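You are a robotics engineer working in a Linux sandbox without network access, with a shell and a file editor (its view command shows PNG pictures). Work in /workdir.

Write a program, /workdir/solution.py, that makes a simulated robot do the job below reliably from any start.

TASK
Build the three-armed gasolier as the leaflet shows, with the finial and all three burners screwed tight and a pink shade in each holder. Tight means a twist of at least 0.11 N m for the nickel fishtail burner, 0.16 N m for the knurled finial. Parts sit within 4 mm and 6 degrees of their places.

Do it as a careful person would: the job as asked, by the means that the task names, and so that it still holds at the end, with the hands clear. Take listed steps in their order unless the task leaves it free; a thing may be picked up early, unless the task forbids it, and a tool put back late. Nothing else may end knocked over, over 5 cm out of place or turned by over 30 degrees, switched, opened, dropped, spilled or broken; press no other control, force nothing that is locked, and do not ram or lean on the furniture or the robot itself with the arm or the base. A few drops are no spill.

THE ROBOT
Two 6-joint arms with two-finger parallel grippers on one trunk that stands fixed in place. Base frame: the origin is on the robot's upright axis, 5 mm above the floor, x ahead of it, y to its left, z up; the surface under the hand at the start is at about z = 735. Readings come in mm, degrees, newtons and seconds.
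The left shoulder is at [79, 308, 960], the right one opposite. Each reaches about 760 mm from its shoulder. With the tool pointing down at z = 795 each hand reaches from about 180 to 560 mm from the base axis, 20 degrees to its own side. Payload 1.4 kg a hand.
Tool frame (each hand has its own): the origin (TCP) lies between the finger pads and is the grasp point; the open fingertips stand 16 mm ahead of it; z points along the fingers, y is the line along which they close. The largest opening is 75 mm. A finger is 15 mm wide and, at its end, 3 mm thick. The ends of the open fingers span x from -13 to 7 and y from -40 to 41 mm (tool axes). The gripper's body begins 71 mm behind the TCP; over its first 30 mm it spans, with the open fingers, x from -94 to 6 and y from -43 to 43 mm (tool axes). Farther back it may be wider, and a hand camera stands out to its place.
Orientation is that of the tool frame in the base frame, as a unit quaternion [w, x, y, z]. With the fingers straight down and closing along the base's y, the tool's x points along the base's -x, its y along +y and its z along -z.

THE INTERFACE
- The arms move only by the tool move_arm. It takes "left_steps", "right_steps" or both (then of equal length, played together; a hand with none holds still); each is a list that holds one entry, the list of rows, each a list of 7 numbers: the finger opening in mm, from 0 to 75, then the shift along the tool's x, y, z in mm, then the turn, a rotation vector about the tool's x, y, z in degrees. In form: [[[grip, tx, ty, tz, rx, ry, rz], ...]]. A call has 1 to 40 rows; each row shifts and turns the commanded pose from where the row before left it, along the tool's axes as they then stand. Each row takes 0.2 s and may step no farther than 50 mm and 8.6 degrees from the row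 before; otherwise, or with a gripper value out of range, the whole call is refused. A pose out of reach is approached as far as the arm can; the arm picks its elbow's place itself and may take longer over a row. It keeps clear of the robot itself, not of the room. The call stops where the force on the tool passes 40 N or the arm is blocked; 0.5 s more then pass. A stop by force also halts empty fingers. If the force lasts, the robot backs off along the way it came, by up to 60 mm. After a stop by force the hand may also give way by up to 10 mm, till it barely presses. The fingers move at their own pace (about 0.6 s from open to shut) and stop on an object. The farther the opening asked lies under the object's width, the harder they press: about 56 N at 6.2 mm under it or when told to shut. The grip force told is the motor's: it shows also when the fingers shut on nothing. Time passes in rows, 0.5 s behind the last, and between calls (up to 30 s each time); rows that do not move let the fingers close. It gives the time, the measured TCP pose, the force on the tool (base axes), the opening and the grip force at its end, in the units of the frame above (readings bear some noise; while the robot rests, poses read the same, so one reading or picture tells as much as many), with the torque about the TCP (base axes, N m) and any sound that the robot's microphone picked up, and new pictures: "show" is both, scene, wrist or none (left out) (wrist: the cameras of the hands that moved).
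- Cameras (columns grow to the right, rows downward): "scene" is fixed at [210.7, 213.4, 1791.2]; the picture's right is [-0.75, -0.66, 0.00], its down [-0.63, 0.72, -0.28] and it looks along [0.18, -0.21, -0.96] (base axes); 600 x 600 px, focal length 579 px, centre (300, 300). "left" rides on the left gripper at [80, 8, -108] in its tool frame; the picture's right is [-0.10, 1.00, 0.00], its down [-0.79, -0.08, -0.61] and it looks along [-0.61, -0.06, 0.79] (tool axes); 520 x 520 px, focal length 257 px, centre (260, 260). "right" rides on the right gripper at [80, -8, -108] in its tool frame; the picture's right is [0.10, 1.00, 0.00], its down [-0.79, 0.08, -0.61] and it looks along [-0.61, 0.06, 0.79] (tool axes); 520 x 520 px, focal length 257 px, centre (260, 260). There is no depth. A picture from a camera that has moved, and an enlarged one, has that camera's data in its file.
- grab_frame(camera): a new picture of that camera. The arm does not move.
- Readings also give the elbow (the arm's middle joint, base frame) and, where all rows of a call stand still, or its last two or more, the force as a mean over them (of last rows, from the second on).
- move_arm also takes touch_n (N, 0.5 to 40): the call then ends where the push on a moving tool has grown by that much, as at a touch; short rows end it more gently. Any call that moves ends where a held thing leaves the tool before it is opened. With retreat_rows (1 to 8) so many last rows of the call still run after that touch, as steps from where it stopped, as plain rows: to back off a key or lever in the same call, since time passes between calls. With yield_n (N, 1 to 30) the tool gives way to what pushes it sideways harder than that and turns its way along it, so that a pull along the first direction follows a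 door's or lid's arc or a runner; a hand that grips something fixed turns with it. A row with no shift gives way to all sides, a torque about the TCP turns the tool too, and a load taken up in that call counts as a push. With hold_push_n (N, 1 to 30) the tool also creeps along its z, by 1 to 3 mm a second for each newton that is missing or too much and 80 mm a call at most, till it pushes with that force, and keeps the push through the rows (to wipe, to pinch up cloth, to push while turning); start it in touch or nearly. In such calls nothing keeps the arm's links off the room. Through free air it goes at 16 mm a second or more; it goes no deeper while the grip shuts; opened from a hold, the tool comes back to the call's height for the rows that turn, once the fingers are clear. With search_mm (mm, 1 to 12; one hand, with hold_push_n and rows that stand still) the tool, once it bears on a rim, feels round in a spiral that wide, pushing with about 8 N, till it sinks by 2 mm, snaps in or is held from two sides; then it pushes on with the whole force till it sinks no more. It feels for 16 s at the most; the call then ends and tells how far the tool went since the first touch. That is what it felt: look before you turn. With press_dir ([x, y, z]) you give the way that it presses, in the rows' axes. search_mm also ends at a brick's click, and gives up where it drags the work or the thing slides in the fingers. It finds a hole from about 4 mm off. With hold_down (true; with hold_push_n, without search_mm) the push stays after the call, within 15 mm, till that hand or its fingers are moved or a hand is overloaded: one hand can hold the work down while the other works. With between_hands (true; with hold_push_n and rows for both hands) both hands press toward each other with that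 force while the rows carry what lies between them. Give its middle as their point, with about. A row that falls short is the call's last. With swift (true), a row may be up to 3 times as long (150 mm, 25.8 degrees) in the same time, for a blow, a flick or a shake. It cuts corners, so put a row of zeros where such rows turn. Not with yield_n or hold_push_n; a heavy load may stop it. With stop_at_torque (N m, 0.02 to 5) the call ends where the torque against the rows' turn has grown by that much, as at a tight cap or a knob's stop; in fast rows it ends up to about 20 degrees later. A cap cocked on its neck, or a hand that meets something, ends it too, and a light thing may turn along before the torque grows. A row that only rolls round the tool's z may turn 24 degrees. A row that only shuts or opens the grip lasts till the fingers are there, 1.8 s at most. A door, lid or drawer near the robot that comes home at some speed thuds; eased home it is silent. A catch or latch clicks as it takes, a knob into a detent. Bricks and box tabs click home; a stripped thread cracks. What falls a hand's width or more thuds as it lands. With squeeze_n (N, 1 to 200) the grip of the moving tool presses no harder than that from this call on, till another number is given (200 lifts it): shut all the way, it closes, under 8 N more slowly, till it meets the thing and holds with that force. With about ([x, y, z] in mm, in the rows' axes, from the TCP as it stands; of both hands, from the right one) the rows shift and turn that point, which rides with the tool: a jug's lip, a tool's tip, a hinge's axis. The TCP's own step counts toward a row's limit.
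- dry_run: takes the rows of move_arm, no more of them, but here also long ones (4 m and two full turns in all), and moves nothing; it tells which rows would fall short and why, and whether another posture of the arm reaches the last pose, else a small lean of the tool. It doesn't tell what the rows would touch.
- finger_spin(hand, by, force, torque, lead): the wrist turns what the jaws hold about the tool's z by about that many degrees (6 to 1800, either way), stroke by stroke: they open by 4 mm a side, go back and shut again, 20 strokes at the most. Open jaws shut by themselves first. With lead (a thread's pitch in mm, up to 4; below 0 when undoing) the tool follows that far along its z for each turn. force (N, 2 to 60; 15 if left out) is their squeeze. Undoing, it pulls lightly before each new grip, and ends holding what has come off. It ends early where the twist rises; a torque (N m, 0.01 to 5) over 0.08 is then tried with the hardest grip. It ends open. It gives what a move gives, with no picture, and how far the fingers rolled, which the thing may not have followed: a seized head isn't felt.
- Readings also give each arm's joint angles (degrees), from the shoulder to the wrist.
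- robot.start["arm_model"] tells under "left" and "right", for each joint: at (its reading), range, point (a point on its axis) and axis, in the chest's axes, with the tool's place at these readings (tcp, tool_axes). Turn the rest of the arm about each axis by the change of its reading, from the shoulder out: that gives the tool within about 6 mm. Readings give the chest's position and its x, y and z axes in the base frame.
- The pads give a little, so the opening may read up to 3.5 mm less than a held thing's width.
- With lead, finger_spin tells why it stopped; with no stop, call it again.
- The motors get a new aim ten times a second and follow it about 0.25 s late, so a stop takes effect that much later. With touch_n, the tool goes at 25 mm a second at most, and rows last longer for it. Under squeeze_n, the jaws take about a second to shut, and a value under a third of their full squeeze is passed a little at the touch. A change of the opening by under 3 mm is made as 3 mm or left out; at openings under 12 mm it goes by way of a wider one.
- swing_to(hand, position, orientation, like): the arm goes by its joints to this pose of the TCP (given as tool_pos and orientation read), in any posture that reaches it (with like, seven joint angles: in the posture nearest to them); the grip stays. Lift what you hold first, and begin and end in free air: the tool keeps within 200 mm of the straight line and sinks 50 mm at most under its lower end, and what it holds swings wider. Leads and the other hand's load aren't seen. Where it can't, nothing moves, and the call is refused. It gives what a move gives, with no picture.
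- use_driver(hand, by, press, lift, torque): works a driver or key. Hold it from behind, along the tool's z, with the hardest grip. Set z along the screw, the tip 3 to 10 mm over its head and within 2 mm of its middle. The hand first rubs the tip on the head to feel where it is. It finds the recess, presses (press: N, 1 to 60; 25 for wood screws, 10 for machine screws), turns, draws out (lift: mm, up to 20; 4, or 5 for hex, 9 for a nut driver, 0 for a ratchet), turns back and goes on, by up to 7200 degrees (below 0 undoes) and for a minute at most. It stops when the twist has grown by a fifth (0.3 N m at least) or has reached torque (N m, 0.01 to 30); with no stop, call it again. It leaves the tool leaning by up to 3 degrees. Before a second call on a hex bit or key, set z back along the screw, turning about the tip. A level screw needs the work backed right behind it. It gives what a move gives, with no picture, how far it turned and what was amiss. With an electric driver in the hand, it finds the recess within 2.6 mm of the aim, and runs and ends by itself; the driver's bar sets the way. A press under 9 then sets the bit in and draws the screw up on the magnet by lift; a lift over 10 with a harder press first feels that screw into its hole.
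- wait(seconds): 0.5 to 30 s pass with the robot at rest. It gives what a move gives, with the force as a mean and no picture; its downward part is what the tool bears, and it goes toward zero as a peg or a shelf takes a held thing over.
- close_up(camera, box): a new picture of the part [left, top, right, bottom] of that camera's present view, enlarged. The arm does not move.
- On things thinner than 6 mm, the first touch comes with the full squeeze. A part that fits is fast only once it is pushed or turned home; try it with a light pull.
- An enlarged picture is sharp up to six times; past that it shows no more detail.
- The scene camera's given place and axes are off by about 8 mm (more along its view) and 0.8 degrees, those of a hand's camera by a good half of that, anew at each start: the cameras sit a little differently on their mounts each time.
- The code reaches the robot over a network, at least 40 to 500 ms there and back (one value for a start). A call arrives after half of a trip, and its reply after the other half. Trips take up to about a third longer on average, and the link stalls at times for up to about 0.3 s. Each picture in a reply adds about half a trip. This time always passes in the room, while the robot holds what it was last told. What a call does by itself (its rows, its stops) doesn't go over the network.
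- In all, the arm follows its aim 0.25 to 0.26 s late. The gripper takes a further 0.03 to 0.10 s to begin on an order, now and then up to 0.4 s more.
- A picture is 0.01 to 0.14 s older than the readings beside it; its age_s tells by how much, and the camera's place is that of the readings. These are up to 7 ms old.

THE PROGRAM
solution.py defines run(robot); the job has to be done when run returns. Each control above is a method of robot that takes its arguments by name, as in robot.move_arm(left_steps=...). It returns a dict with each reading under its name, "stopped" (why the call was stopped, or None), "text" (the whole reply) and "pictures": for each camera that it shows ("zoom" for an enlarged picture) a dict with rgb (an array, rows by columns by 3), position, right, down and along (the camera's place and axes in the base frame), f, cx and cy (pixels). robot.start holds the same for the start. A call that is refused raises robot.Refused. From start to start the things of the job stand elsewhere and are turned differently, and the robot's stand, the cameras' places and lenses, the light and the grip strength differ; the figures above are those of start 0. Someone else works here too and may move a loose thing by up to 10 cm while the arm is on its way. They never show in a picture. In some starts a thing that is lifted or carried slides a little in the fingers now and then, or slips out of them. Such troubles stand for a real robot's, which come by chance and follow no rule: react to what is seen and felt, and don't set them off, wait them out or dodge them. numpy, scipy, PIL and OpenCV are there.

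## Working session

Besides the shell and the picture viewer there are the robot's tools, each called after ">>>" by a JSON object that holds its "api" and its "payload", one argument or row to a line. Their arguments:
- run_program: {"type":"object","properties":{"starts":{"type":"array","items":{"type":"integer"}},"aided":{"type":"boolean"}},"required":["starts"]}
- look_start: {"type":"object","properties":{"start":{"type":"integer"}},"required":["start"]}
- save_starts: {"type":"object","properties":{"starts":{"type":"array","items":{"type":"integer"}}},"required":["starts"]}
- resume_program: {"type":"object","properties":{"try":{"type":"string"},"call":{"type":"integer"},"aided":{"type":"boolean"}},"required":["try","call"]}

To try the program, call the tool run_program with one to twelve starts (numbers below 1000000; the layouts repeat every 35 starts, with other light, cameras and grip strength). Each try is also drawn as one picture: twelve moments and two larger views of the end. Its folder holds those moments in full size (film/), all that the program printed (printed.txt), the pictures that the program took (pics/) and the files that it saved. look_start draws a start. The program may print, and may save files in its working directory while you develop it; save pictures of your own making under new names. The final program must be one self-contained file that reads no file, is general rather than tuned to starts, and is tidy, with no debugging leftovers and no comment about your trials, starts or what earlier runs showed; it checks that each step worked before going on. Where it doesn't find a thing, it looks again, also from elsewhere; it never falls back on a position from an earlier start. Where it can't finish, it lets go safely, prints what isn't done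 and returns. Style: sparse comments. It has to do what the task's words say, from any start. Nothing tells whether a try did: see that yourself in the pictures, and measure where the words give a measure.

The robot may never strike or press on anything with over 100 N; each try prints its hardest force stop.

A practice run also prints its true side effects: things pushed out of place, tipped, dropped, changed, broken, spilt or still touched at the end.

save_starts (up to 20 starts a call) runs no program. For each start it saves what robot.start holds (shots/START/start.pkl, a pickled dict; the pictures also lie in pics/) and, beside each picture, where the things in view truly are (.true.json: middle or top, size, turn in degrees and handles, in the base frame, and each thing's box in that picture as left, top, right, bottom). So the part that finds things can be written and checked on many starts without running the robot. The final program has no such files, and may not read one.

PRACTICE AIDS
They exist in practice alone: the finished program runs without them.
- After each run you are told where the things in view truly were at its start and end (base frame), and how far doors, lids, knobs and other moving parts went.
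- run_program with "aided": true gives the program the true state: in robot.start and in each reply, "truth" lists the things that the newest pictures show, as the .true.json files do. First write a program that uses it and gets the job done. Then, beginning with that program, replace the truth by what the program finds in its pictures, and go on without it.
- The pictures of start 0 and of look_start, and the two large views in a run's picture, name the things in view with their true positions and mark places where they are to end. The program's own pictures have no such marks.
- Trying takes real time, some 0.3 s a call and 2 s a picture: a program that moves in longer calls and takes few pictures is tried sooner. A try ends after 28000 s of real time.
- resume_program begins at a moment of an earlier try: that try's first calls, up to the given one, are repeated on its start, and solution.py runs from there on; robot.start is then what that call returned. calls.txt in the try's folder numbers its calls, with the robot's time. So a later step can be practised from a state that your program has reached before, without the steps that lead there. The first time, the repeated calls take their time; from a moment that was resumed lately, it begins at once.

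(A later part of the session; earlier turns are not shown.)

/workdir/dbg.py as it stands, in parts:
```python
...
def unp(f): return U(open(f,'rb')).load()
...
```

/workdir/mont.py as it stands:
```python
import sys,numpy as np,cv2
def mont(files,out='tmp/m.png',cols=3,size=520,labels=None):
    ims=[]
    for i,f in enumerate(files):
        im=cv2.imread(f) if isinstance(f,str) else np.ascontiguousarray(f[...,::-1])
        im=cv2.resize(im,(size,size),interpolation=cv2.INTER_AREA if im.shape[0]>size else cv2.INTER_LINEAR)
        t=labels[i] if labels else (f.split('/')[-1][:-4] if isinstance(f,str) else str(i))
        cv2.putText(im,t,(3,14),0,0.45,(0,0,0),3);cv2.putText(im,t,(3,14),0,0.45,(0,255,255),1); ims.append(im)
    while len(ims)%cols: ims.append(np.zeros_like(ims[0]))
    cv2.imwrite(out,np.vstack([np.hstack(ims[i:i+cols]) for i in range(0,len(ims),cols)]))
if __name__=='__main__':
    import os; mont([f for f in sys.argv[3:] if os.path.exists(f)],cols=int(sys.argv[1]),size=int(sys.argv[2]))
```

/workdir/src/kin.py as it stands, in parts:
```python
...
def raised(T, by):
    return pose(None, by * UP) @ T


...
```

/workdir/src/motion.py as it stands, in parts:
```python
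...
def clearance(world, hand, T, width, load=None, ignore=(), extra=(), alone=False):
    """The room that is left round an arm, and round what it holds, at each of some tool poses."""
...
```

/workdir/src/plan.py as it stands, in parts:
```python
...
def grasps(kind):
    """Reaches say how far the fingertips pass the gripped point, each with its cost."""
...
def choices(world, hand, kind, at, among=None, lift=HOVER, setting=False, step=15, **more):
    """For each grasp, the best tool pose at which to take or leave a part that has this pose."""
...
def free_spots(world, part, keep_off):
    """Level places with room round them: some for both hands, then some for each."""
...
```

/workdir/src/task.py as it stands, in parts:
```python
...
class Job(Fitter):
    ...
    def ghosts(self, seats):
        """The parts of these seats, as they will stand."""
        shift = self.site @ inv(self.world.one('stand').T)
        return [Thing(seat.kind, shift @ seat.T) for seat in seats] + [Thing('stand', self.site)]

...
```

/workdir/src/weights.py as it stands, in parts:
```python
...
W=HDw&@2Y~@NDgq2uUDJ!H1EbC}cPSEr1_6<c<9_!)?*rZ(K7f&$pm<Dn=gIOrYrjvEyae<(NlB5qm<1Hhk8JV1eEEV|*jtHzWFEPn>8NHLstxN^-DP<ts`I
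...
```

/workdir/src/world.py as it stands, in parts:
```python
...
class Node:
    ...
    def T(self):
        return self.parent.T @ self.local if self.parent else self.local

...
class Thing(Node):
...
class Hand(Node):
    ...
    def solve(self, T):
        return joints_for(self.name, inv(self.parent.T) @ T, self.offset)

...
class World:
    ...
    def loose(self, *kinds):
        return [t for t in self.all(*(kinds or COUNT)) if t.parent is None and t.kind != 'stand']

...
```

```bash
cd /workdir && cat src/task.py src/dev.py src/full.py; cat l.sh v.sh ed.py build.py
```

```text
# ---- The job.

class Job(Fitter):
    def __init__(self, robot):
        super().__init__(robot)
        self.seats, self.shunned, self.site, self.ready = [], [], None, False

    def ghosts(self, seats):
        """The parts of these seats, as they will stand."""
        shift = self.site @ inv(self.world.one('stand').T)
        return [Thing(seat.kind, shift @ seat.T) for seat in seats] + [Thing('stand', self.site)]

    def seat_for(self, part):
        return next((s for s in self.seats if s.kind == part.kind and not s.part), None)

    def plan(self, part, seat=None):
        """The next move of a part toward a seat; without one, to a free spot."""
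        seat, aside = seat or self.seat_for(part), not seat
        return seat and next_step(self.world, part, seat, self.ghosts(self.seats), self.shunned, aside)

    def in_the_way(self, part):
        """Whether a part lies on the stand's way, or could not be taken once the gasolier has grown."""
        world, stand = self.world, self.world.one('stand')
        apart = cdist(apply(part.T, part.shape.skin(10))[:, :2], np.linspace(stand.place, self.site[:3, 3], 20)[:, :2])
        if apart.min() < 88 and miss(stand, self.site)[[0, 2]].max() > 10:
            return True
        if part.kind == 'arm' or apart[:, -1].min() > 190 or not self.seat_for(part):
            return False
        later = copy(world)
        last = max(i for i, seat in enumerate(self.seats) if seat.kind == part.kind)
        later.things = [t for t in world.things if t.kind not in ('stand', 'nipple')] + self.ghosts(self.seats[:last])
        seat = Seat(part.kind, None, self.ghosts(self.seats)[last].T, self.seats[last].depth)
        return apart[:, -1].min() < 122 or not next_step(later, part, seat, self.ghosts(self.seats), [])

    def prepare(self):
        """Stands the stand within easy reach, with room round it."""
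        world, stand = self.world, self.world.one('stand')
        if self.site is None:
            self.site = stand.T if any(seat.part for seat in self.seats) else stand_site(world, self.seats)
        for part in sorted(world.loose(), key=lambda part: -part.place[2]):
            step = self.in_the_way(part) and self.plan(part)
            if step:
                return self.move(part, step)
        if miss(stand, self.site)[[0, 2]].max() > 14:
            self.move_stand(stand.nearest(self.site))
        self.site, self.ready = stand.T, True

    def move(self, part, step, seat=None):
        hand = step.hand
        self.shunned.append((hand, id(step.grasp)))
        self.pick(hand, part, step.grasp)
        if not step.last:
            return self.set_down(hand, part, step.goal)
        width = self.insert(hand, part, seat)
        if part.kind in SCREWED:
            self.start_thread(hand, part, seat)
            self.mount(seat, part)
            return self.tighten(seat, hand)
        self.let_go(hand, part, width, seat.parent)
        self.mount(seat, part)
        self.rise(hand)
        seat.done = self.verify(seat)

    def mount(self, seat, part):
        """Notes which part is on a seat, or that none is. Further seats ride on it."""
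        for other in self.seats:
            if other.parent is (seat.part or seat):
                other.parent = part or seat
        seat.part, seat.done = part, False

    def tighten(self, seat, hand=None):
        if not hand:
            part, grasp = seat.part, screw_grasp(seat.kind)
            swings = {h: swing(self.world, h, seat, raised(grasp.T, miss(part, seat.T)[1]), [part]) for h in self.hands}
            hand = max(swings, key=lambda h: swings[h][1])
            self.reach_for(hand, part, swings[hand][0], grasp.width + 12)
        self.screw(hand, seat)
        self.rise(hand)
        seat.done = self.verify(seat)

    def verify(self, seat):
        """Looks whether a seat's part sits as it should. One that does not counts as loose again."""
        world, part, before = self.world, seat.part, self.world.looks
        self.inspect([part, seat.parent], around=part.place)
        for hand in sorted(self.hands, key=lambda h: np.linalg.norm(h.place - part.place)):
            if part.seen <= before or (abs(miss(part, seat.T)) > (2, 2, 4)).any():
                with suppress(Trouble):
                    self.travel(hand, self.viewpoint(hand, part.place, 220))
                    self.inspect([part, seat.parent], around=part.place)
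        across, above, turned = miss(part, seat.T)
        log('SEATED', part.kind, miss(part, seat.T), part.seen > before, truth_of(part.kind, part.place))
        there = part.seen > min(before, part.missed) and across < 3 and turned < 5.5
        if there and abs(above) < 3:
            return True
        if not (there and part.kind in SCREWED) and not any(s.part for s in self.seats if s.parent is part):
            self.mount(seat, None)
            self.lose(part)
        return False

    def lose(self, part):
        """Lets a part count as loose, and doubtful till it is seen again."""
        self.world.attach(part, None)
        self.world.loosen(part, (2, 2, 2, 5, 5, 5))
        part.belief, part.searches, part.best_scale = 0.9, 0, 0.0

    def work_on(self, seat):
        """Does the next thing that brings a seat nearer to being done."""
        world = self.world
        stand = world.one('stand')
        if world.lacking(seat.kind) or stand.missed > stand.seen:
            self.take_stock()
        if self.ready and miss(stand, self.site)[0] > 20:
            self.site, self.ready = None, False
        if not self.ready:
            return self.prepare()
        if seat.part:
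            seat.done = self.verify(seat) and seat.kind not in SCREWED
            return seat.part and not seat.done and self.tighten(seat)
        parts = sorted(world.loose(seat.kind), key=lambda part: np.linalg.norm(part.place - seat.place) - 200 * part.belief)
        for part in parts:
            step = self.plan(part, seat)
            if step:
                return self.move(part, step, seat)
        for other in sorted(world.loose(), key=lambda t: np.linalg.norm(t.place - parts[0].place)) if parts else ():
            step = np.linalg.norm(other.place - parts[0].place) < 130 and self.plan(other)
            if step:
                return self.move(other, step)
        raise Trouble('no %s can be %s' % (seat.kind, 'reached' if parts else 'found'))

    def put_aside(self, hand, part):
        up = part.T[2, :3] if part.kind == 'arm' else levelled(part.T)[2, :3]
        for R in sorted(rest_turns(part.kind), key=lambda R: np.linalg.norm(R[2] - up) - 0.9 * R[2, 2]):
            for spot in free_spots(self.world, part, self.ghosts(self.seats)):
                goals = [resting(part.kind, turn[:3, :3] @ R, spot) for turn in spins(45)]
                costs = [self.room_for(hand, part, goal).cost for goal in goals]
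                if np.isfinite(min(costs)):
                    return self.set_down(hand, part, goals[np.argmin(costs)])
        raise Trouble('no place to put the %s down' % part.kind)

    def free_hand(self, hand):
        """Leaves what a hand still holds on the table, and takes the hand clear."""
        world, part = self.world, self.world.held(hand)
        if part:
            self.set_grip(hand, 0)
            if part.kind != 'stand' and hand.width > 2:
                self.rise(hand, 30)
                self.inspect([part])
                return self.put_aside(hand, part)
            self.lose(part)
            world.hints.append((part.kind, np.r_[part.place[:2], world.level + 15]))
        if hand.grip == 0:
            self.set_grip(hand, hand.width + 12)
        if clearance(world, hand, hand.T[None], hand.width)[0] < 12:
            self.rise(hand)
        if part:
            self.look(hand.name)

    def recover(self):
        for hand in self.hands:
            for _ in range(4):
                with suppress(Trouble):
                    self.free_hand(hand)
                    break

    def review(self):
        for hand in self.hands:
            self.park(hand)
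        for seat in self.seats[::-1]:
            seat.done = self.verify(seat)

    def build(self):
        self.wake()
        self.take_stock()
        if not self.world.one('stand'):
            raise Trouble('the stand is not to be seen')
        self.seats = seats_of(self.world.one('stand'))
        while not all(seat.done for seat in self.seats):
            seat = next(seat for seat in self.seats if not seat.done)
            seat.tries += 1
            if seat.tries > 24:
                raise Trouble('the %s could not be fitted' % seat.kind)
            save(self, 's%d.pkl' % _D['n'])
            try:
                self.work_on(seat)
                self.shunned *= not seat.done
                if all(seat.done for seat in self.seats):
                    self.review()
            except Trouble as trouble:
                print('Trying again: %s.' % trouble)
                self.recover()


def run(robot):
    job = Job(robot)
    try:
        job.build()
        print('The gasolier is built.')
    except Trouble as trouble:
        print('Giving up: %s. Not done: %s.' % (trouble, ', '.join(s.kind for s in job.seats if not s.done) or 'everything'))
        for hand in job.hands if job.seats else ():
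            with suppress(Trouble):
                job.free_hand(hand)
                job.park(hand)


# ---- development only
import time, pickle, os, sys, traceback, functools
np.set_printoptions(precision=1, suppress=True, linewidth=220)
cv2.setNumThreads(0)
_D = dict(n=0, f=None, rig=None, depth=0, truth=[], views=[], clock=0.0, rec=[])


def log(*a):
    if _D['f'] is None: _D['f'] = open('log.txt', 'w')
    print('%4d %5.0f %s' % (_D['n'], _D['clock'], '  ' * _D['depth']), *a, file=_D['f'], flush=True)


def brief(x):
    if isinstance(x, Hand): return x.name
    if isinstance(x, Node): return '%s%s' % (getattr(x, 'kind', ''), x.place.round())
    if isinstance(x, np.ndarray) and x.shape == (4, 4): return '%s/%.0f' % (x[:3, 3], np.degrees(np.arccos(min(1, abs(x[2, 2])))))
    if isinstance(x, Grasp): return 'g(%d,%.0f,%.1f)' % (x.angle, x.width, x.cost)
    if isinstance(x, (list, tuple)): return '(' + ' '.join(map(brief, x)) + ')'
    if isinstance(x, float): return '%.2f' % x
    return str(x)


def traced(f):
    @functools.wraps(f)
    def g(*a, **k):
        log(f.__name__, *map(brief, a[1:3] if f.__name__ in ('next_step',) else () if f.__name__ == 'stand_site' else a[1:]), *['%s=%s' % (n, brief(v)) for n, v in k.items()]); _D['depth'] += 1
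        try:
            r = f(*a, **k)
            if r is not None: log('->', brief(r))
            return r
        except Trouble as e:
            log('TROUBLE', e); raise
        finally: _D['depth'] -= 1
    return g


class Spy:
    def __init__(self, robot): self.r, self.start, self.Refused = robot, robot.start, robot.Refused
    def __getattr__(self, name):
        def f(**k):
            _D['n'] += 1; r = getattr(self.r, name)(**k); _D['clock'] = r.get('clock', _D['clock']); _D['truth'] = r.get('truth', _D['truth'])
            if name == 'finger_spin': log(k, ' | '.join(l for l in r['text'].split('\n') if not l.startswith(('right', 'left', 'chest'))), r[k['hand'] + '_width'])
            elif r['stopped']: log('STOPPED', r['stopped'])
            for l in r['text'].split('\n'):
                if 'sound' in l or 'heard' in l: log('SOUND', l)
            return r
        return f


def overlay(view):
    im = (255 * (view.picture.rgb / 255) ** .7).astype('u1'); W = view.world; eye = view.camera.place
    for t in W.things:
        X = apply(inv(view.camera.T), t.place)
        if t.kind in FIXTURES or not view.picture.shows(X) and t.kind != 'stand': continue
        e = view.edges(t, [], 250)
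        for u in view.picture.pixels(apply(inv(view.camera.T) @ t.T, e[:, :3])):
            cv2.circle(im, tuple(np.round(u * 16).astype(int)), 12, (0, 255, 0) if t.seen == W.looks else (255, 0, 0) if t.missed == W.looks else (0, 255, 255), -1, cv2.LINE_AA, 4)
    return im


_study = View.study
def _study2(self, *a, **k):
    W = self.world; name = next(n for n, c in W.cameras.items() if c is self.camera); before = {t: t.place for t in W.things}; t0 = time.process_time()
    os.makedirs('v', exist_ok=True); pickle.dump((W, name, a, k, cv2.imencode('.jpg', self.picture.rgb, [cv2.IMWRITE_JPEG_QUALITY, 97, cv2.IMWRITE_JPEG_SAMPLING_FACTOR, 0x111111])[1], self.picture.f, self.picture.centre, _D['truth']), open('v/%04d.pkl' % _D['n'], 'wb'))
    _study(self, *a, **k); t0 = time.process_time() - t0
    cv2.imwrite('v/%04d.jpg' % _D['n'], overlay(self)[..., ::-1])
    mark = lambda t: t.kind[:3] + ('-' if t.missed == W.looks else '+new' if t not in before else '(%.0f)' % np.linalg.norm(t.place - before[t]) if np.linalg.norm(t.place - before[t]) > 1.5 else '')
    log('.', name, 'x%.1f' % (self.picture.f / (579 if name == 'scene' else 257)), '%.1fs' % t0, *[mark(t) for t in W.things if W.looks in (t.seen, t.missed)], *['gone:' + t.kind for t in before if t not in W.things])
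View.study = _study2


class _Tr(dict):
    def __repr__(s): return '<%.0f %.0f %.0f y%.0f t%.0f>' % (*s['centre'], s['yaw'], s['tilt'])


def truth_of(kind, near):
    c = [t for t in _D['truth'] if t['name'].endswith(kind) and np.linalg.norm(t['centre'] - near) < 60]
    return _Tr(min(c, key=lambda t: np.linalg.norm(t['centre'] - near))) if c else None


def report(W):
    for t in W.things:
        if t.kind in COUNT:
            u = truth_of(t.kind, t.place)
            log('   ', t.kind, t.place, 'tilt %.0f b %.1f s %.1f' % (np.degrees(np.arccos(min(1, t.T[2, 2]))), t.belief, t.best_scale), u and (t.place - u['centre'], u['tilt']))


def save(rig, name):
    r, rig.robot = rig.robot, None
    L = rig.__dict__.pop('lenses', None); rig.lenses = {k: Picture(np.zeros((p.size, 1, 3), 'u1'), p.f, p.centre) for k, p in L.items()}
    pickle.dump((rig, _D['n']), open(name, 'wb')); rig.robot = r


def setup(robot, cls):
    sys.modules.setdefault(__name__, type(sys)('m')).__dict__.update({k: v for k, v in globals().items() if isinstance(v, type)})
    for c in cls.__mro__[:-1]:
        for n, f in list(vars(c).items()):
            if callable(f) and n not in ('__init__', 'reading', 'call', 'play', 'look', 'inspect', 'viewpoint', 'scan', 'offset', 'tool_for', 'others', 'ghosts', 'seat_for', 'plan', 'in_the_way', 'room_for', 'mount', 'work_on', 'build'): setattr(c, n, traced(f))
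    for n in ('next_step', 'stand_site'): globals()[n] = traced(globals()[n])
    return Spy(robot)


Shape.__reduce__ = lambda self: (_ShapeOf, (next(k for k, v in SHAPES.items() if v is self),))
class _ShapeOf:
    def __new__(cls, k): return SHAPES[k]


def resume(robot, name):
    robot = setup(robot, Job)
    class U(pickle.Unpickler):
        def find_class(s, m, n): return globals()[n] if m.startswith('<') else super().find_class(m, n)
    g, _D['n'] = U(open('/workdir/runs/' + name, 'rb')).load(); g.robot = robot
    return g


_run = run
def run(robot):
    try: _run(setup(robot, Job))
    except Exception: log(traceback.format_exc()); print('EXC', traceback.format_exc()[-400:])
    log('cpu', time.process_time())
# l.sh RUN [width]: condensed log
grep -vE "^ *[0-9]+ +[0-9]+ +(\. |glide|set_grip|feel|travel|park|check_on|-> True|reach_for|take |carry|-> \([0-9[]|next_step|pick |let_go|set_down|insert |-> [0-9]|rise|settle|roll|regrip|verify|start_thread|tighten|screw|-> \((left|right)|free_hand|recover|off )" runs/$1/log.txt | sed -E 's/np.float64\(([-0-9]*\.[0-9]?)[0-9e-]*\)/\1/g; s/ +/ /g; s/\. / /g; s/\.\]/]/g' | uniq | cut -c1-${2:-150}
# v.sh RUN cols size n...
r=$1; c=$2; s=$3; shift 3; python mont.py $c $s $(for n in "$@"; do printf "runs/$r/v/%04d.jpg " $n; done)
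def sub(f,a,b):
    f='/workdir/src/%s.py'%f; t=open(f).read(); assert t.count(a)==1,(f,a,t.count(a)); open(f,'w').write(t.replace(a,b))
def between(f,a,b,new):
    f='/workdir/src/%s.py'%f; t=open(f).read(); assert t.count(a)==1,(f,a,t.count(a)); i=t.index(a); j=t.index(b,i+len(a)) if b else len(t); open(f,'w').write(t[:i]+new+t[j:])
import sys,re
MODS=['head','kin','shapes','parts','vision','world','motion','plan','skills','task']
def text(mods):
    import os
    out=''
    for m in mods:
        if not os.path.exists(f'/workdir/src/{m}.py'): continue
        t=open(f'/workdir/src/{m}.py').read()
        if m in('kin','shapes'): t='\n'+re.sub(r'^(import|from) .*\n','',t,flags=re.M)
        out+=t
    return re.sub(r'\n{4,}','\n\n\n',out)
def load(g,extra=()):
    import os
    for m in MODS+list(extra)+['weights']:
        f=f'/workdir/src/{m}.py'
        if os.path.exists(f): exec(compile(open(f).read(),f,'exec'),g)
if __name__=='__main__': open('/workdir/solution.py','w').write(text(MODS+sys.argv[1:]+['weights']))
```

```bash
cd /workdir && sh l.sh 024_start4 170 | head -90; ls runs/024_start4 | head -50
```

```text
 0 0 wake
 0 0 take_stock
 38 52 prepare
 38 52 stand_site
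 38 52 -> [350.4 141.4 731.5]/0
 38 52 move shade[307 165 765] (left g(0,57,0.0) [341 415.2 740.4]/0 False 8.69)
 68 100 prepare
 68 100 move holder[316 38 744] (left g(-10,51,0.0) [316.7 -41.8 741 ]/0 False 8.39)
 96 146 prepare
 96 146 move_stand [350.4 141.4 731.5]/0
 109 175 stand [5 1.6 0.9] [1.5, 0.2, -14.2] <366 145 800 y-91 t0>
 116 183 move arm[407 280 758] (left g(0,14,0.0) [343.8 160.6 800.2]/0 True 4.35) arm[344 161 800]
 140 216 miss [0.5 4.7 0.4] [0.2 0.1 0.2 0.2 0.2 0.1]
 146 237 peck [ 0.6 -3.2 0.1] [-2.3, 0.3, -0.5]
 147 241 home [0.4 0.8 0.2] [1.2, -1.0, 0.5]
 152 245 SEATED arm [0.2 0.9 2.1] True <324 202 827 y119 t2>
 152 245 move arm[229 552 760] (left g(20,14,0.0) [343.2 126 800.2]/0 True 4.54) arm[343 126 800]
 178 286 miss [2.1 5.5 0.3] [0.1 0.1 0.1 0.2 0.2 0.1]
 185 310 peck [ 0.4 -2.6 0.2] [2.4, -2.1, 0.0]
 186 314 home [0.3 0.7 0.2] [1.1, -1.2, -0.3]
 191 318 SEATED arm [0.3 0.9 2.2] True <322 90 827 y-121 t2>
 192 354 cpu 125.445786054
calls.txt
film
film.png
log.txt
pics
printed.txt
s116.pkl
s152.pkl
s191.pkl
s38.pkl
s68.pkl
s96.pkl
solution.py
v
```

```bash
cd /workdir && cat src/vision.py dbg.py; cat plantest.py
```

```text
# ---- Pictures. A small convolutional net tells which pixels show which part; edges then give its pose.

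CLASSES = ('none', 'stand', 'arm', 'holder', 'cover', 'burner', 'finial', 'shade', 'board', 'leaflet')
NET_SCALE = 1.3  # pixels to the mm at which the net sees best


@lru_cache(None)
def net_layers():
    raw, layers = lzma.decompress(base64.b85decode(''.join(NET_WEIGHTS.split()))), []
    while raw:
        rows, columns, step = struct.unpack_from('<HHf', raw)
        bias = np.frombuffer(raw, '<f2', columns, 8).astype('f4')
        weights = np.frombuffer(raw, 'i1', rows * columns, 8 + 2 * columns).reshape(rows, columns)
        layers.append((weights.astype('f4') * step, bias))
        raw = raw[8 + (rows + 2) * columns:]
    return layers


def run_net(rgb):
    """For every 4 x 4 pixels: the share of each class, then how far up and how far out on its part it lies."""
    layers = iter(net_layers())

    def convolve(x):
        weights, bias = next(layers)
        x = sliding_window_view(np.pad(x, ((1, 1), (1, 1), (0, 0))), (3, 3, x.shape[2]))
        return np.maximum(x.reshape(-1, len(weights)) @ weights + bias, 0).reshape(*x.shape[:2], -1)

    def quarters(x):
        return [x[i::2, j::2] for i in (0, 1) for j in (0, 1)]

    def normed(x):
        return x / np.sqrt((x * x).mean(-1, keepdims=True) + 0.1)

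    size, levels = len(rgb), []
    x = (cv2.log(np.pad(rgb, ((0, -size % 32), (0, -size % 32), (0, 0))).astype('f4') + 20) - 4.5) * 1.7
    x = convolve(np.dstack(quarters(x)))
    for depth in (2, 2, 2, 1):
        x = normed(np.max(quarters(x), 0))
        for _ in range(depth):
            x = convolve(x)
        levels.append(x)
    for level in levels[2::-1]:
        x = convolve(normed(level + cv2.resize(x, None, fx=2, fy=2)))
    weights, bias = next(layers)
    x = x[:size // 4, :size // 4] @ weights + bias
    return np.dstack([softmax(x[..., :-2], -1), x[..., -2:]])


def part_coordinates(kind, x):
    shape = SHAPES[kind]
    width = SHAPES['nipple' if kind == 'stand' else kind].high[0]
    out = (x[..., 0] - shape.low[0]) / (width - shape.low[0]) if kind == 'arm' else np.hypot(*x.T[:2]).T / width
    return 2 * np.stack([x[..., 2] / shape.high[2], out], -1) - 1


def turning(a, b):
    """The least rotation that takes direction a to direction b."""
    axis = np.cross(a, b) + [1e-9, 0, 0]
    return rot(unit(axis * 1e6) * np.degrees(np.arctan2(np.linalg.norm(axis), np.dot(a, b))))


def sample(image, pixels):
    pixels = pixels.astype('f4')
    return cv2.remap(image, pixels[..., 0], pixels[..., 1], cv2.INTER_LINEAR, borderMode=cv2.BORDER_REPLICATE)


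class Picture:
    def __init__(self, rgb, f, centre):
        self.rgb, self.f, self.centre, self.size = rgb, f, np.asarray(centre, float), len(rgb)
        self.levels, self.blurs = {}, {}

    def pixels(self, X):
        return X[..., :2] / np.maximum(X[..., 2:], 1) * self.f + self.centre

    def shows(self, X):
        return (X[..., 2] > 20) & (np.abs(self.pixels(X) - self.size / 2).max(-1) < self.size * 0.49)

    def rays(self, pixels):
        return unit(np.insert(pixels - self.centre, 2, self.f, -1))

    def at(self, f):
        """This picture, resized to about that focal length."""
        size = int(self.size * 1.5 ** np.clip(np.round(np.log(f / self.f) / np.log(1.5)), -5, 1))
        if size != self.size and size not in self.levels:
            k = size / self.size
            rgb = cv2.resize(self.rgb, (size, size), interpolation=cv2.INTER_AREA if k < 1 else cv2.INTER_LINEAR)
            self.levels[size] = Picture(rgb, self.f * k, (self.centre + 0.5) * k - 0.5)
        return self.levels.get(size, self)

    @cached_property
    def cells(self):
        return np.ascontiguousarray(run_net(self.rgb).transpose(2, 0, 1))

    def mask(self, kind):
        return self.cells[CLASSES.index(kind.replace('rack', 'board'))]

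    def read(self, cells, X):
        return sample(cells, (self.pixels(X.reshape(len(X), -1, 3)) - 1.5) / 4).reshape(X.shape[:-1])

    @cached_property
    def logs(self):
        return cv2.log(cv2.GaussianBlur(self.rgb.astype('f4'), (0, 0), 0.9) + 30)

    @cached_property
    def grain(self):
        """The direction of the edge at each pixel, as the cosine and sine of twice its angle."""
        gx, gy = cv2.Sobel(self.logs, -1, 1, 0), cv2.Sobel(self.logs, -1, 0, 1)
        xx, yy, xy = (cv2.transform(a, np.ones((1, 3))) for a in (gx * gx, gy * gy, gx * gy))
        return np.dstack([xx - yy, 2 * xy]) / (xx + yy + 0.15)[..., None]

    def agreement(self, pixels, normals, blur):
        if blur not in self.blurs:
            self.blurs[blur] = cv2.GaussianBlur(self.grain, (0, 0), blur)
        g, (x, y) = sample(self.blurs[blur], pixels), normals.T
        return g[..., 0] * (x * x - y * y) + g[..., 1] * 2 * x * y

    def project_edges(self, M, edges):
        """Pixels and outward normals of a thing's edges, and how a shift in its own frame moves them."""
        X, R = apply(M, edges[:, :3]), M[:3, :3]
        u = self.pixels(X)
        n = unit(self.pixels(X + 0.01 * edges[:, 3:6] @ R.T) - u)[:, ::-1] * [1, -1]
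        n[((self.pixels(X + 0.01 * edges[:, 6:9] @ R.T) - u) * n).sum(1) < 0] *= -1
        return u, n, np.column_stack([n, -(n * X[:, :2]).sum(1) / X[:, 2]]) * (self.f / X[:, 2:]) @ R

    def nearest_edges(self, u, n, reach):
        """How far along each normal the likeliest edge lies, and how surely."""
        d = np.arange(-int(1.5 * reach) - 4, int(1.5 * reach) + 5)
        line = sum(sample(self.logs, (u + a * n[:, ::-1] * [1, -1])[:, None] + d[:, None] * n[:, None])
                   for a in (-2, 0, 2))
        slope = np.linalg.norm(line[:, 2:] - line[:, :-2], axis=2) / 3
        a, b, c = slope[:, :-2], slope[:, 1:-1], slope[:, 2:]
        peak = (b > a) & (b >= c) & (b > 0.03) & (b > 0.4 * cv2.dilate(slope, np.ones((1, 7)))[:, 1:-1])
        offset = d[2:-2] + np.where(peak, 0.5 * (a - c) / np.minimum(a - 2 * b + c, -1e-9), 0)
        weight = peak * b / (b + 0.1) * np.exp(-1.1 * (offset / reach) ** 2)
        return offset[np.arange(len(u)), weight.argmax(1)], weight.max(1) ** 2 / (weight.sum(1) + 0.1)

    def mask_edges(self, kind, u, n, reach):
        """How far along each normal the mask of that kind ends, and how surely."""
        d = np.linspace(-reach, reach, 60)
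        inside = np.cumsum(sample(self.mask(kind), (u[:, None] + d[:, None] * n[:, None] - 1.5) / 4) - 0.5, 1)
        most = inside.max(1)
        return d[inside.argmax(1)] + reach / 60, np.clip(np.minimum(most, most - inside[:, -1]) / 2, 0, 1)
import os,sys,pickle,time,json,glob; os.environ['OPENBLAS_NUM_THREADS']='1'
sys.path.insert(0,'/workdir')
import build; build.load(globals()); np.set_printoptions(precision=2,suppress=True,linewidth=200); cv2.setNumThreads(0)
from mont import mont
def _ShapeOf(k): return SHAPES[k]
class U(pickle.Unpickler):
    def find_class(s,m,n): return globals()[n] if m.startswith('<') else super().find_class(m,n)
def unp(f): return U(open(f,'rb')).load()
def getview(run,n):
    d=unp(f'/workdir/runs/{run}/v/{n:04d}.pkl'); W,name=d[:2]
    if len(d)>4: P=Picture(cv2.imdecode(d[4],1),d[5],d[6])
    else:
        f=glob.glob(f'/workdir/runs/{run}/pics/{n:03d}_*.png')[0]; j=json.load(open(f[:-3]+'json')); P=Picture(cv2.imread(f)[...,::-1].copy(),j['f'],(j['cx']-.5,j['cy']-.5))
    v=View(W,W.cameras[name],P); v.args=d[2:4]; v.truth=d[7] if len(d)>7 else None; return v
def draw(view):
    im=(255*(view.picture.rgb/255)**.7).astype('u1'); W=view.world
    for t in W.things:
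        e=view.edges(t,[o for o in W.things if o is not t],500)
        for u in view.picture.pixels(apply(inv(view.camera.T)@t.T,e[:,:3])): cv2.circle(im,tuple(np.round(u*16).astype(int)),10,(0,255,0) if t.seen==W.looks else (255,0,0) if t.missed==W.looks else (0,255,255),-1,cv2.LINE_AA,4)
    return im
COL=np.array([(0,0,0),(150,80,0),(255,255,0),(0,255,0),(255,128,0),(0,255,255),(0,0,255),(255,0,255),(60,60,120),(200,200,200)],'f4')
def masks(view,depth):
    L=view.picture.at(NET_SCALE*depth); return cv2.resize((L.cells[:10].transpose(1,2,0)@COL).astype('u1'),view.picture.rgb.shape[:2])
def spy(cls,*names):
    for n in names:
        def g(*a,_f=getattr(cls,n),_n=n,**k):
            r=_f(*a,**k); b=lambda x:getattr(x,'kind',None) or ('e%.2f s%.2f %s %.0f'%(x.edges,x.share,x.T[:3,3].round(1),np.degrees(np.arccos(min(1,x.T[2,2])))) if isinstance(x,Fit) else tuple(map(b,x)) if isinstance(x,tuple) else x)
            print('  ',_n,b(a[1]),'->',b(r)); return r
        setattr(cls,n,g)
def crop(v,t,poses=(),size=500,k=1.25):
    P=v.picture; X=apply(inv(v.camera.T),t.place); c=P.pixels(X); r=k*t.shape.radius*P.f/X[2]; s=size/2/r
    im=cv2.warpAffine((255*(P.rgb/255)**.7).astype('u1'),np.array([[s,0,size/2-s*c[0]],[0,s,size/2-s*c[1]]]),(size,size),flags=cv2.INTER_CUBIC)
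    for T,col in zip(poses,[(0,255,0),(255,0,0),(0,128,255)]):
        tt=copy(t); tt.local,tt.parent=T,None
        e=v.edges(tt,[o for o in v.world.things if o is not t],700)
        for u in (P.pixels(apply(inv(v.camera.T)@T,e[:,:3]))-c)*s+size/2: cv2.circle(im,tuple(np.round(u*16).astype(int)),14,col,-1,cv2.LINE_AA,4)
    return im
def show(ims,cols):
    ims=list(ims)+[0*ims[0]]*(-len(ims)%cols); cv2.imwrite('/workdir/tmp/m.png',np.vstack([np.hstack(ims[i:i+cols]) for i in range(0,len(ims),cols)])[...,::-1])
import os,sys,pickle,time,json,glob; os.environ['OPENBLAS_NUM_THREADS']='1'
import build; build.load(globals()); np.set_printoptions(precision=1,suppress=True,linewidth=200)
def truth_world(objs):
    W=World(); o=dict(objs); W.table.local=pose(None,(0,0,o['board'][2,3]))
    for h in W.hands.values(): h.q=np.array([-20,6,100,73,90,-20.]); h.correct(np.zeros(12))
    for k,T in objs:
        if k=='nipple': continue
        t=W.add(Thing(k,T),np.zeros(6))
        if k=='stand': W.things.append(Thing('nipple',np.eye(4),t))
    return W
if __name__=='__main__':
  for r in sys.argv[1:]:
    W=truth_world(pickle.load(open(r+'/fit.pkl','rb'))['objs']); st=W.one('stand'); S=seats_of(st); t0=time.process_time()
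    site,gain=stand_site(W,S); out='%s site %s->%s turn %.0f gain %.0f |'%(r[-3:],st.T[:2,3],site[:2,3],rotvec(site[:3,:3]@st.T[:3,:3].T)[2],gain)
    old=st.local; st.local=site; ghost=[Thing(s.kind,s.T) for s in S]+[Thing('stand',site)]; n=0
    def do(p,s,aside=False):
        global out,n
        out+=' '+p.kind[:3]+('*' if aside else '')+('~' if p.T[2,2]<.7 else '')+':'
        for _ in range(5):
            try: x=next_step(W,p,s,ghost,[],aside)
            except Trouble: out+='FAIL%s'%apply(inv(W.room),p.place)[:2]; p.local=s.T; break
            out+='%s%d'%(x.hand.name[0].upper(),x.grasp.angle)+('(%.0f)'%x.cost if _==0 and x.cost>(8 if x.last else 14) else ''); p.local=x.goal; n+=1
            if x.last or aside: break
    for p in W.loose():
        if np.linalg.norm((p.place-site[:3,3])[:2])-p.shape.radius<(75 if p.kind=='arm' else 130): do(p,next(s for s in S if s.kind==p.kind),True)
    for s in S:
        c=W.loose(s.kind)
        if not c: continue
        p=min(c,key=lambda p:np.linalg.norm(p.place-site[:3,3])); do(p,s); W.attach(p,st)
    print(out,'n',n,'t %.0f'%(time.process_time()-t0),flush=True)
```

```bash
cd /workdir && tail -30 runs/024_start4/log.txt | cut -c1-160; cat > tmp/a.py <<'E'
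from dbg import *
g,n=unp('runs/024_start4/s191.pkl'); W=g.world
for t in W.things: print(t.kind,t.place,t.parent and getattr(t.parent,'kind',None),t.belief, np.degrees(np.arctan2(t.T[1,0],t.T[0,0])))
p=W.loose('arm')[0]; seat=g.seats[2]
print(seat.T)
for h in g.hands:
    print(h.name,'take',np.array([c.cost for c in choices(W,h,'arm',p.T)]))
    print(h.name,'seat',np.array([c.cost for c in choices(W,h,'arm',seat.T,lift=seat.clear+15,ignore=[p],extra=[Thing('arm',seat.T)])]))
print(free_spots(W,p,g.ghosts(g.seats)))
E
PYTHONPATH=. python tmp/a.py
```

```text
 191   318  next_step arm[215. 198. 758.] arm[374. 143. 800.]
 191   318  recover
 191   318    free_hand left
 191   318    free_hand right
 191   318  next_step arm[215. 198. 758.] arm[374. 143. 800.]
 191   318  next_step arm[215. 198. 758.] arm[374. 143. 800.]
 191   318  recover
 191   318    free_hand left
 191   318    free_hand right
 191   318  next_step arm[215. 198. 758.] arm[374. 143. 800.]
 191   318  next_step arm[215. 198. 758.] arm[374. 143. 800.]
 191   318  recover
 191   318    free_hand left
 191   318    free_hand right
 191   318  next_step arm[215. 198. 758.] arm[374. 143. 800.]
 191   318  next_step arm[215. 198. 758.] arm[374. 143. 800.]
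 191   318  recover
 191   318    free_hand left
 191   318    free_hand right
 191   318  next_step arm[215. 198. 758.] arm[374. 143. 800.]
 191   318  next_step arm[215. 198. 758.] arm[374. 143. 800.]
 191   318  recover
 191   318    free_hand left
 191   318    free_hand right
 191   318  free_hand left
 191   318  park left
 191   318    travel left [201.9 435.  943.6]/42 75
 192   354  free_hand right
 192   354  park right
 192   354  cpu 125.445786054Traceback (most recent call last):
  File "/workdir/tmp/a.py", line 1, in <module>
    from dbg import *
  File "/workdir/dbg.py", line 3, in <module>
    import build; build.load(globals()); np.set_printoptions(precision=2,suppress=True,linewidth=200); cv2.setNumThreads(0)
                  ~~~~~~~~~~^^^^^^^^^^^
  File "/workdir/build.py", line 16, in load
    if os.path.exists(f): exec(compile(open(f).read(),f,'exec'),g)
                          ~~~~^^^^^^^^^^^^^^^^^^^^^^^^^^^^^^^^^^^^
  File "/workdir/src/head.py", line 10, in <module>
    import cv2
ModuleNotFoundError: No module named 'cv2'
```

View /workdir/runs/024_start4/film.png

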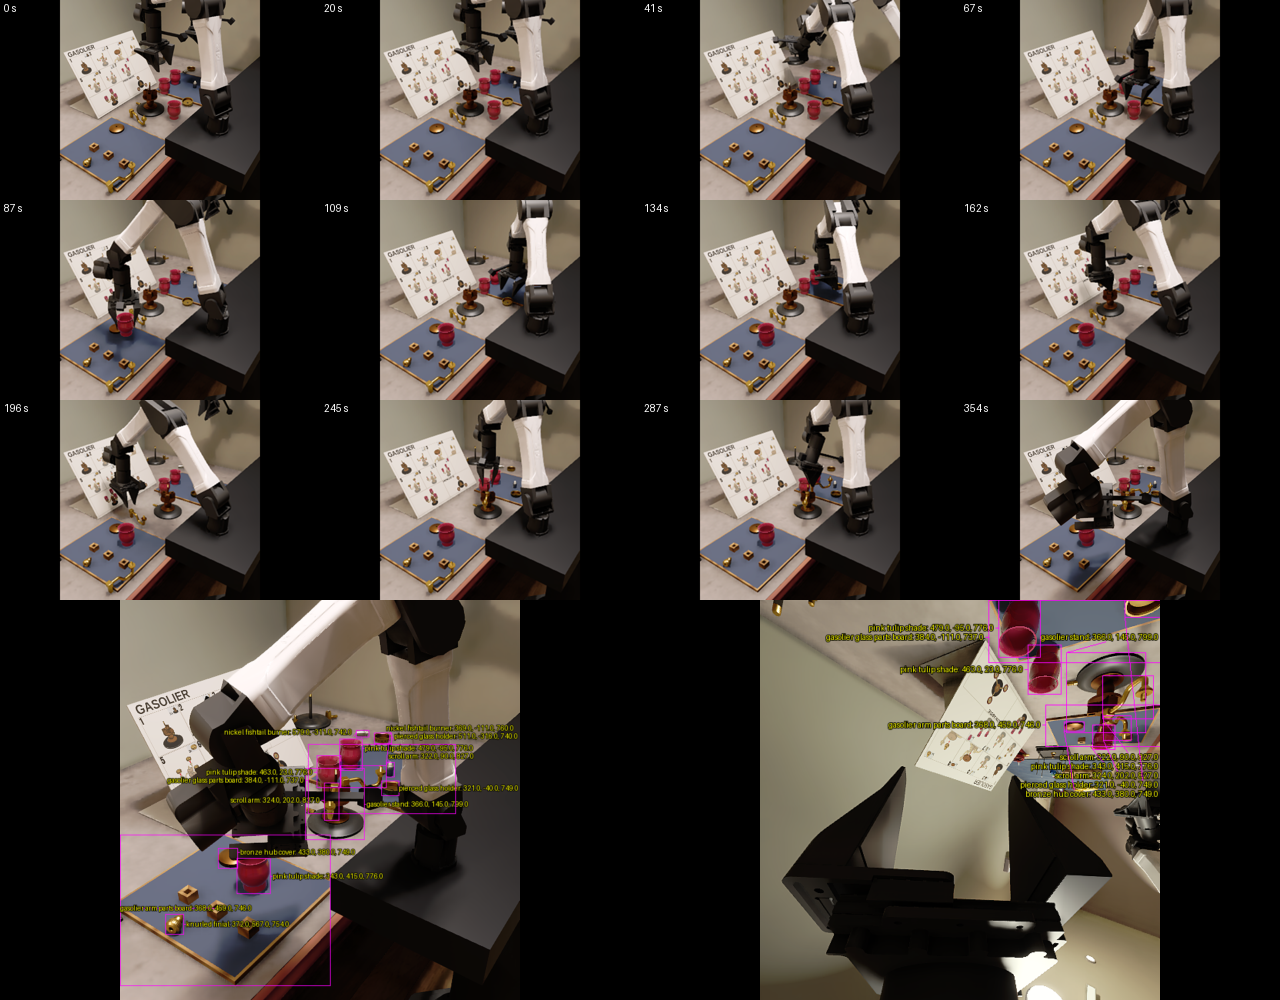

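```bash
cd /workdir && cat > py.sh <<'E'
PYTHONPATH=$PYTHONPATH:/workdir exec python "$@"
E
chmod +x py.sh; sh py.sh tmp/a.py
```

```text
board [ 381.14 -113.72  737.07] None 0.0 1.5561720910390906
rack [366.22 456.9  746.05] None 0.0 1.6359559019453598
leaflet [559.99 156.67 865.71] None 0.0 1.8206797098069105
stand [353.61 143.13 799.97] None 2.0 118.90285205144978
nipple [353.6  143.12 742.67] stand 0.0 118.90285205144978
arm [322.12 200.16 827.1 ] stand 2.0 118.83658654357664
cover [431.55 377.71 748.43] None 2.0 -0.0388531008414473
holder [318.62 -42.69 749.02] None 2.0 134.15460831503674
holder [230.72 -41.58 748.37] None 2.0 0.31434178131480217
burner [ 366.13 -114.09  760.31] None 2.0 0.02075157701710925
shade [477.14 -98.34 774.85] None 2.0 0.10329887609880764
shade [460.98  20.5  775.33] None 2.0 0.25777991677502277
shade [341.37 413.72 775.65] None 2.0 48.82151587576917
holder [ 508.57 -319.26  739.81] None 2.0 0.017301910186632085
arm [319.94  87.58 827.06] stand 2.0 -121.18317663801287
finial [370.03 565.68 753.34] None 2.0 47.836108174530274
burner [ 553.55 -205.05  742.27] None 2.0 31.362162403223827
arm [214.58 197.62 757.65] None 2.0 -91.42721991609207
[[  1.     0.02   0.   373.61]
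 [ -0.02   1.     0.   142.75]
 [ -0.    -0.     1.   800.27]
 [  0.     0.     0.     1.  ]]
left take [inf inf inf inf inf inf inf inf inf inf inf inf inf inf inf inf inf inf inf inf inf inf inf inf inf inf inf inf inf inf inf inf inf inf inf inf inf inf inf inf inf inf inf inf inf inf inf inf inf
 inf inf inf inf inf inf inf inf inf inf inf inf inf inf inf inf inf inf inf inf inf inf inf inf inf inf inf inf inf inf inf inf inf inf inf inf inf inf inf inf inf inf inf inf inf inf inf inf inf]
left seat [ inf  inf  inf  inf 0.89 0.75 0.75 0.83 1.2  1.9  3.26  inf  inf  inf  inf  inf 1.32 1.14 1.14 1.21 1.25 1.47 1.84 3.04  inf  inf  inf  inf  inf 1.96 1.59 1.3  1.07 0.88 0.76 0.7  0.73 0.89 1.54
  inf  inf  inf  inf  inf  inf  inf  inf  inf  inf  inf  inf  inf  inf  inf  inf  inf  inf  inf  inf  inf  inf  inf  inf  inf  inf  inf  inf  inf  inf  inf  inf  inf  inf  inf  inf  inf  inf  inf
  inf  inf  inf  inf  inf 3.51 0.83 0.67 0.66 0.73 0.87 1.06 1.3  1.6  1.98  inf  inf  inf  inf  inf]
right take [inf inf inf inf inf inf inf inf inf inf inf inf inf inf inf inf inf inf inf inf inf inf inf inf inf inf inf inf inf inf inf inf inf inf inf inf inf inf inf inf inf inf inf inf inf inf inf inf inf
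 inf inf inf inf inf inf inf inf inf inf inf inf inf inf inf inf inf inf inf inf inf inf inf inf inf inf inf inf inf inf inf inf inf inf inf inf inf inf inf inf inf inf inf inf inf inf inf inf inf]
right seat [ inf  inf  inf  inf  inf  inf  inf  inf 1.68 2.02 3.29  inf  inf  inf  inf  inf  inf  inf  inf  inf  inf 1.64 1.9  3.03  inf  inf  inf  inf  inf  inf  inf  inf  inf  inf  inf  inf  inf  inf  inf
  inf 1.75 1.39  inf  inf  inf  inf  inf  inf  inf  inf  inf  inf  inf  inf  inf  inf  inf  inf  inf  inf  inf  inf  inf  inf  inf  inf  inf  inf  inf  inf  inf  inf  inf  inf  inf  inf  inf  inf
  inf  inf  inf  inf  inf  inf  inf  inf  inf  inf  inf  inf  inf  inf  inf  inf  inf  inf  inf  inf]
[array([ 283.03, -138.97,  741.54]), array([391.97, 272.12, 732.54]), array([ 344.63, -197.33,  741.54]), array([ 284.33, -186.96,  741.54]), array([400.39, -39.77, 741.54]), array([ 392.29, -184.04,  741.54])]
```

```bash
cd /workdir && cat > tmp/a.py <<'E'
from dbg import *
g,n=unp('runs/024_start4/s191.pkl'); W=g.world
p=W.loose('arm')[0]; h=g.hands[0]
for gr in grasps('arm'):
    T=(p.T@gr.T)[None]
    if abs(gr.angle)>30: continue
    q,m=h.solve(T)
    print(gr.centre,gr.angle,q[0].round(),m,[clearance(W,h,raised(T,z),gr.width+8,alone=True)[0].round(1) for z in (0,16,40)],clearance(W,h,T,gr.width+8,alone=True,ignore=W.things)[0].round(1))
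E
sh py.sh tmp/a.py | sed 's/np.float[0-9]*//g'
```

```text
[ 0.  0. 33.] -30 [ 51.  34. 133.  40. 110. -36.] [37.56] [(-15.5), (-16.1), (-16.1)] -15.5
[ 0.  0. 33.] -20 [ 47.  25. 140.  33. 106. -42.] [34.17] [(-15.9), (-15.9), (-15.9)] -15.9
[ 0.  0. 33.] -10 [ 42.  16. 146.  27. 100. -49.] [28.63] [(-15.7), (-15.7), (-15.7)] -15.7
[ 0.  0. 33.] 0 [ 35.   8. 152.  23.  92. -56.] [23.2] [(-15.4), (-15.4), (-13.9)] -15.4
[ 0.  0. 33.] 10 [ 27.   2. 156.  20.  84. -64.] [18.91] [(-15.1), (-15.1), (-8.6)] -15.1
[ 0.  0. 33.] 20 [ 17.  -1. 159.  18.  74. -73.] [16.07] [(-14.7), (-14.1), (-10.4)] -14.7
[ 0.  0. 33.] 30 [  7.  -0. 160.  19.  63. -84.] [15.03] [(-14.2), (-13.6), (-12.5)] -14.2
[20.   0.  31.5] -30 [ 54.  37. 129.  42. 109. -33.] [40.54] [(-16.0), (-16.6), (-16.6)] -16.0
[20.   0.  31.5] -20 [ 50.  28. 136.  35. 105. -39.] [37.02] [(-16.4), (-16.4), (-16.4)] -16.4
[20.   0.  31.5] -10 [ 46.  19. 143.  28.  99. -45.] [31.84] [(-16.2), (-16.2), (-16.2)] -16.2
[20.   0.  31.5] 0 [ 40.  11. 149.  22.  92. -52.] [25.72] [(-15.9), (-15.9), (-15.9)] -15.9
[20.   0.  31.5] 10 [ 33.   5. 154.  18.  84. -59.] [20.56] [(-15.6), (-15.6), (-12.3)] -15.6
[20.   0.  31.5] 20 [ 24.   1. 158.  15.  74. -67.] [16.66] [(-15.2), (-15.2), (-13.3)] -15.2
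[20.   0.  31.5] 30 [ 14.   1. 160.  14.  64. -76.] [14.41] [(-14.7), (-14.2), (-13.0)] -14.7
[84.65  0.   40.  ] -30 [ 29.  43. 111.  55.  79.  25.] [32.5] [(-18.5), (-16.3), (-15.1)] 23.4
[84.65  0.   40.  ] -20 [ 31.  34. 120.  46.  83.  29.] [41.83] [(-9.1), (-10.2), (-5.6)] 19.1
[84.65  0.   40.  ] -10 [ 34.  25. 129.  37.  87.  32.] [43.88] [(-1.6), (2.0), (9.1)] 10.4
[84.65  0.   40.  ] 0 [ 38.  17. 137.  28.  92.  36.] [37.67] [(-2.6), (9.7), (18.5)] -2.6
[84.65  0.   40.  ] 10 [ 42.  11. 145.  20.  99.  40.] [29.84] [(-19.4), (-3.4), (7.2)] -19.4
[84.65  0.   40.  ] 20 [ 48.   5. 152.  12. 106.  44.] [22.58] [(-39.6), (-23.6), (-6.1)] -39.6
[84.65  0.   40.  ] 30 [ 55.   2. 159.   4. 115.  49.] [16.11] [(-62.4), (-46.4), (-22.4)] -62.4
[ 0.  0. 33.] -30 [-20.  18. 156.  18.  66.  66.] [19.15] [(-12.3), (-12.3), (-12.3)] -12.3
[ 0.  0. 33.] -20 [-12.   9. 159.  17.  74.  76.] [16.22] [(-12.6), (-12.6), (-12.6)] -12.6
[ 0.  0. 33.] -10 [ -2.   3. 160.  19.  83.  87.] [15.2] [(-12.9), (-12.9), (-12.3)] -12.9
[ 0.  0. 33.] 0 [  9.   0. 159.  22.  93.  97.] [16.14] [(-13.2), (-13.2), (-8.5)] -13.2
[ 0.  0. 33.] 10 [ 19.   2. 156.  27. 102. 108.] [9.75] [(-13.6), (-13.6), (-9.6)] -13.6
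[ 0.  0. 33.] 20 [ 29.   7. 151.  33. 110. 119.] [-1.23] [(-13.9), (-13.9), (-13.0)] -13.9
[ 0.  0. 33.] 30 [ 37.  15. 146.  41. 116. 130.] [-11.95] [(-14.2), (-14.2), (-14.2)] -14.2
[20.   0.  31.5] -30 [-13.  18. 158.  12.  65.  73.] [16.71] [(-12.8), (-12.8), (-12.8)] -12.8
[20.   0.  31.5] -20 [ -5.   9. 160.  13.  74.  83.] [14.67] [(-13.1), (-13.1), (-13.1)] -13.1
[20.   0.  31.5] -10 [  5.   4. 160.  16.  83.  94.] [14.7] [(-13.4), (-13.4), (-13.4)] -13.4
[20.   0.  31.5] 0 [ 16.   2. 158.  21.  93. 104.] [13.95] [(-13.7), (-13.7), (-12.2)] -13.7
[20.   0.  31.5] 10 [ 25.   5. 154.  27. 102. 114.] [3.59] [(-14.1), (-14.1), (-13.3)] -14.1
[20.   0.  31.5] 20 [ 34.  10. 149.  34. 109. 125.] [-6.58] [(-14.4), (-14.4), (-14.4)] -14.4
[20.   0.  31.5] 30 [ 41.  18. 143.  43. 115. 134.] [-16.37] [(-14.7), (-14.7), (-14.7)] -14.7
[84.65  0.   40.  ] -30 [  78.   13.  166.   -3.  119. -105.] [9.31] [(-68.8), (-63.6), (-59.7)] -68.8
[84.65  0.   40.  ] -20 [  69.    7.  163.    6.  109. -113.] [4.5] [(-59.1), (-59.0), (-51.5)] -59.1
[84.65  0.   40.  ] -10 [  61.    4.  158.   16.  100. -121.] [-3.12] [(-59.6), (-55.5), (-39.0)] -59.6
[84.65  0.   40.  ] 0 [  53.    6.  152.   25.   91. -128.] [-10.35] [(-55.3), (-40.4), (-27.8)] -55.3
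[84.65  0.   40.  ] 10 [  47.   11.  145.   34.   85. -135.] [-17.19] [(-42.6), (-30.3), (-18.0)] -42.6
[84.65  0.   40.  ] 20 [  41.   17.  137.   44.   79. -142.] [-23.61] [(-31.2), (-18.4), (-10.1)] -31.2
[84.65  0.   40.  ] 30 [  37.   25.  129.   54.   75. -148.] [-29.64] [(-22.0), (-22.0), (-16.2)] -21.7
```

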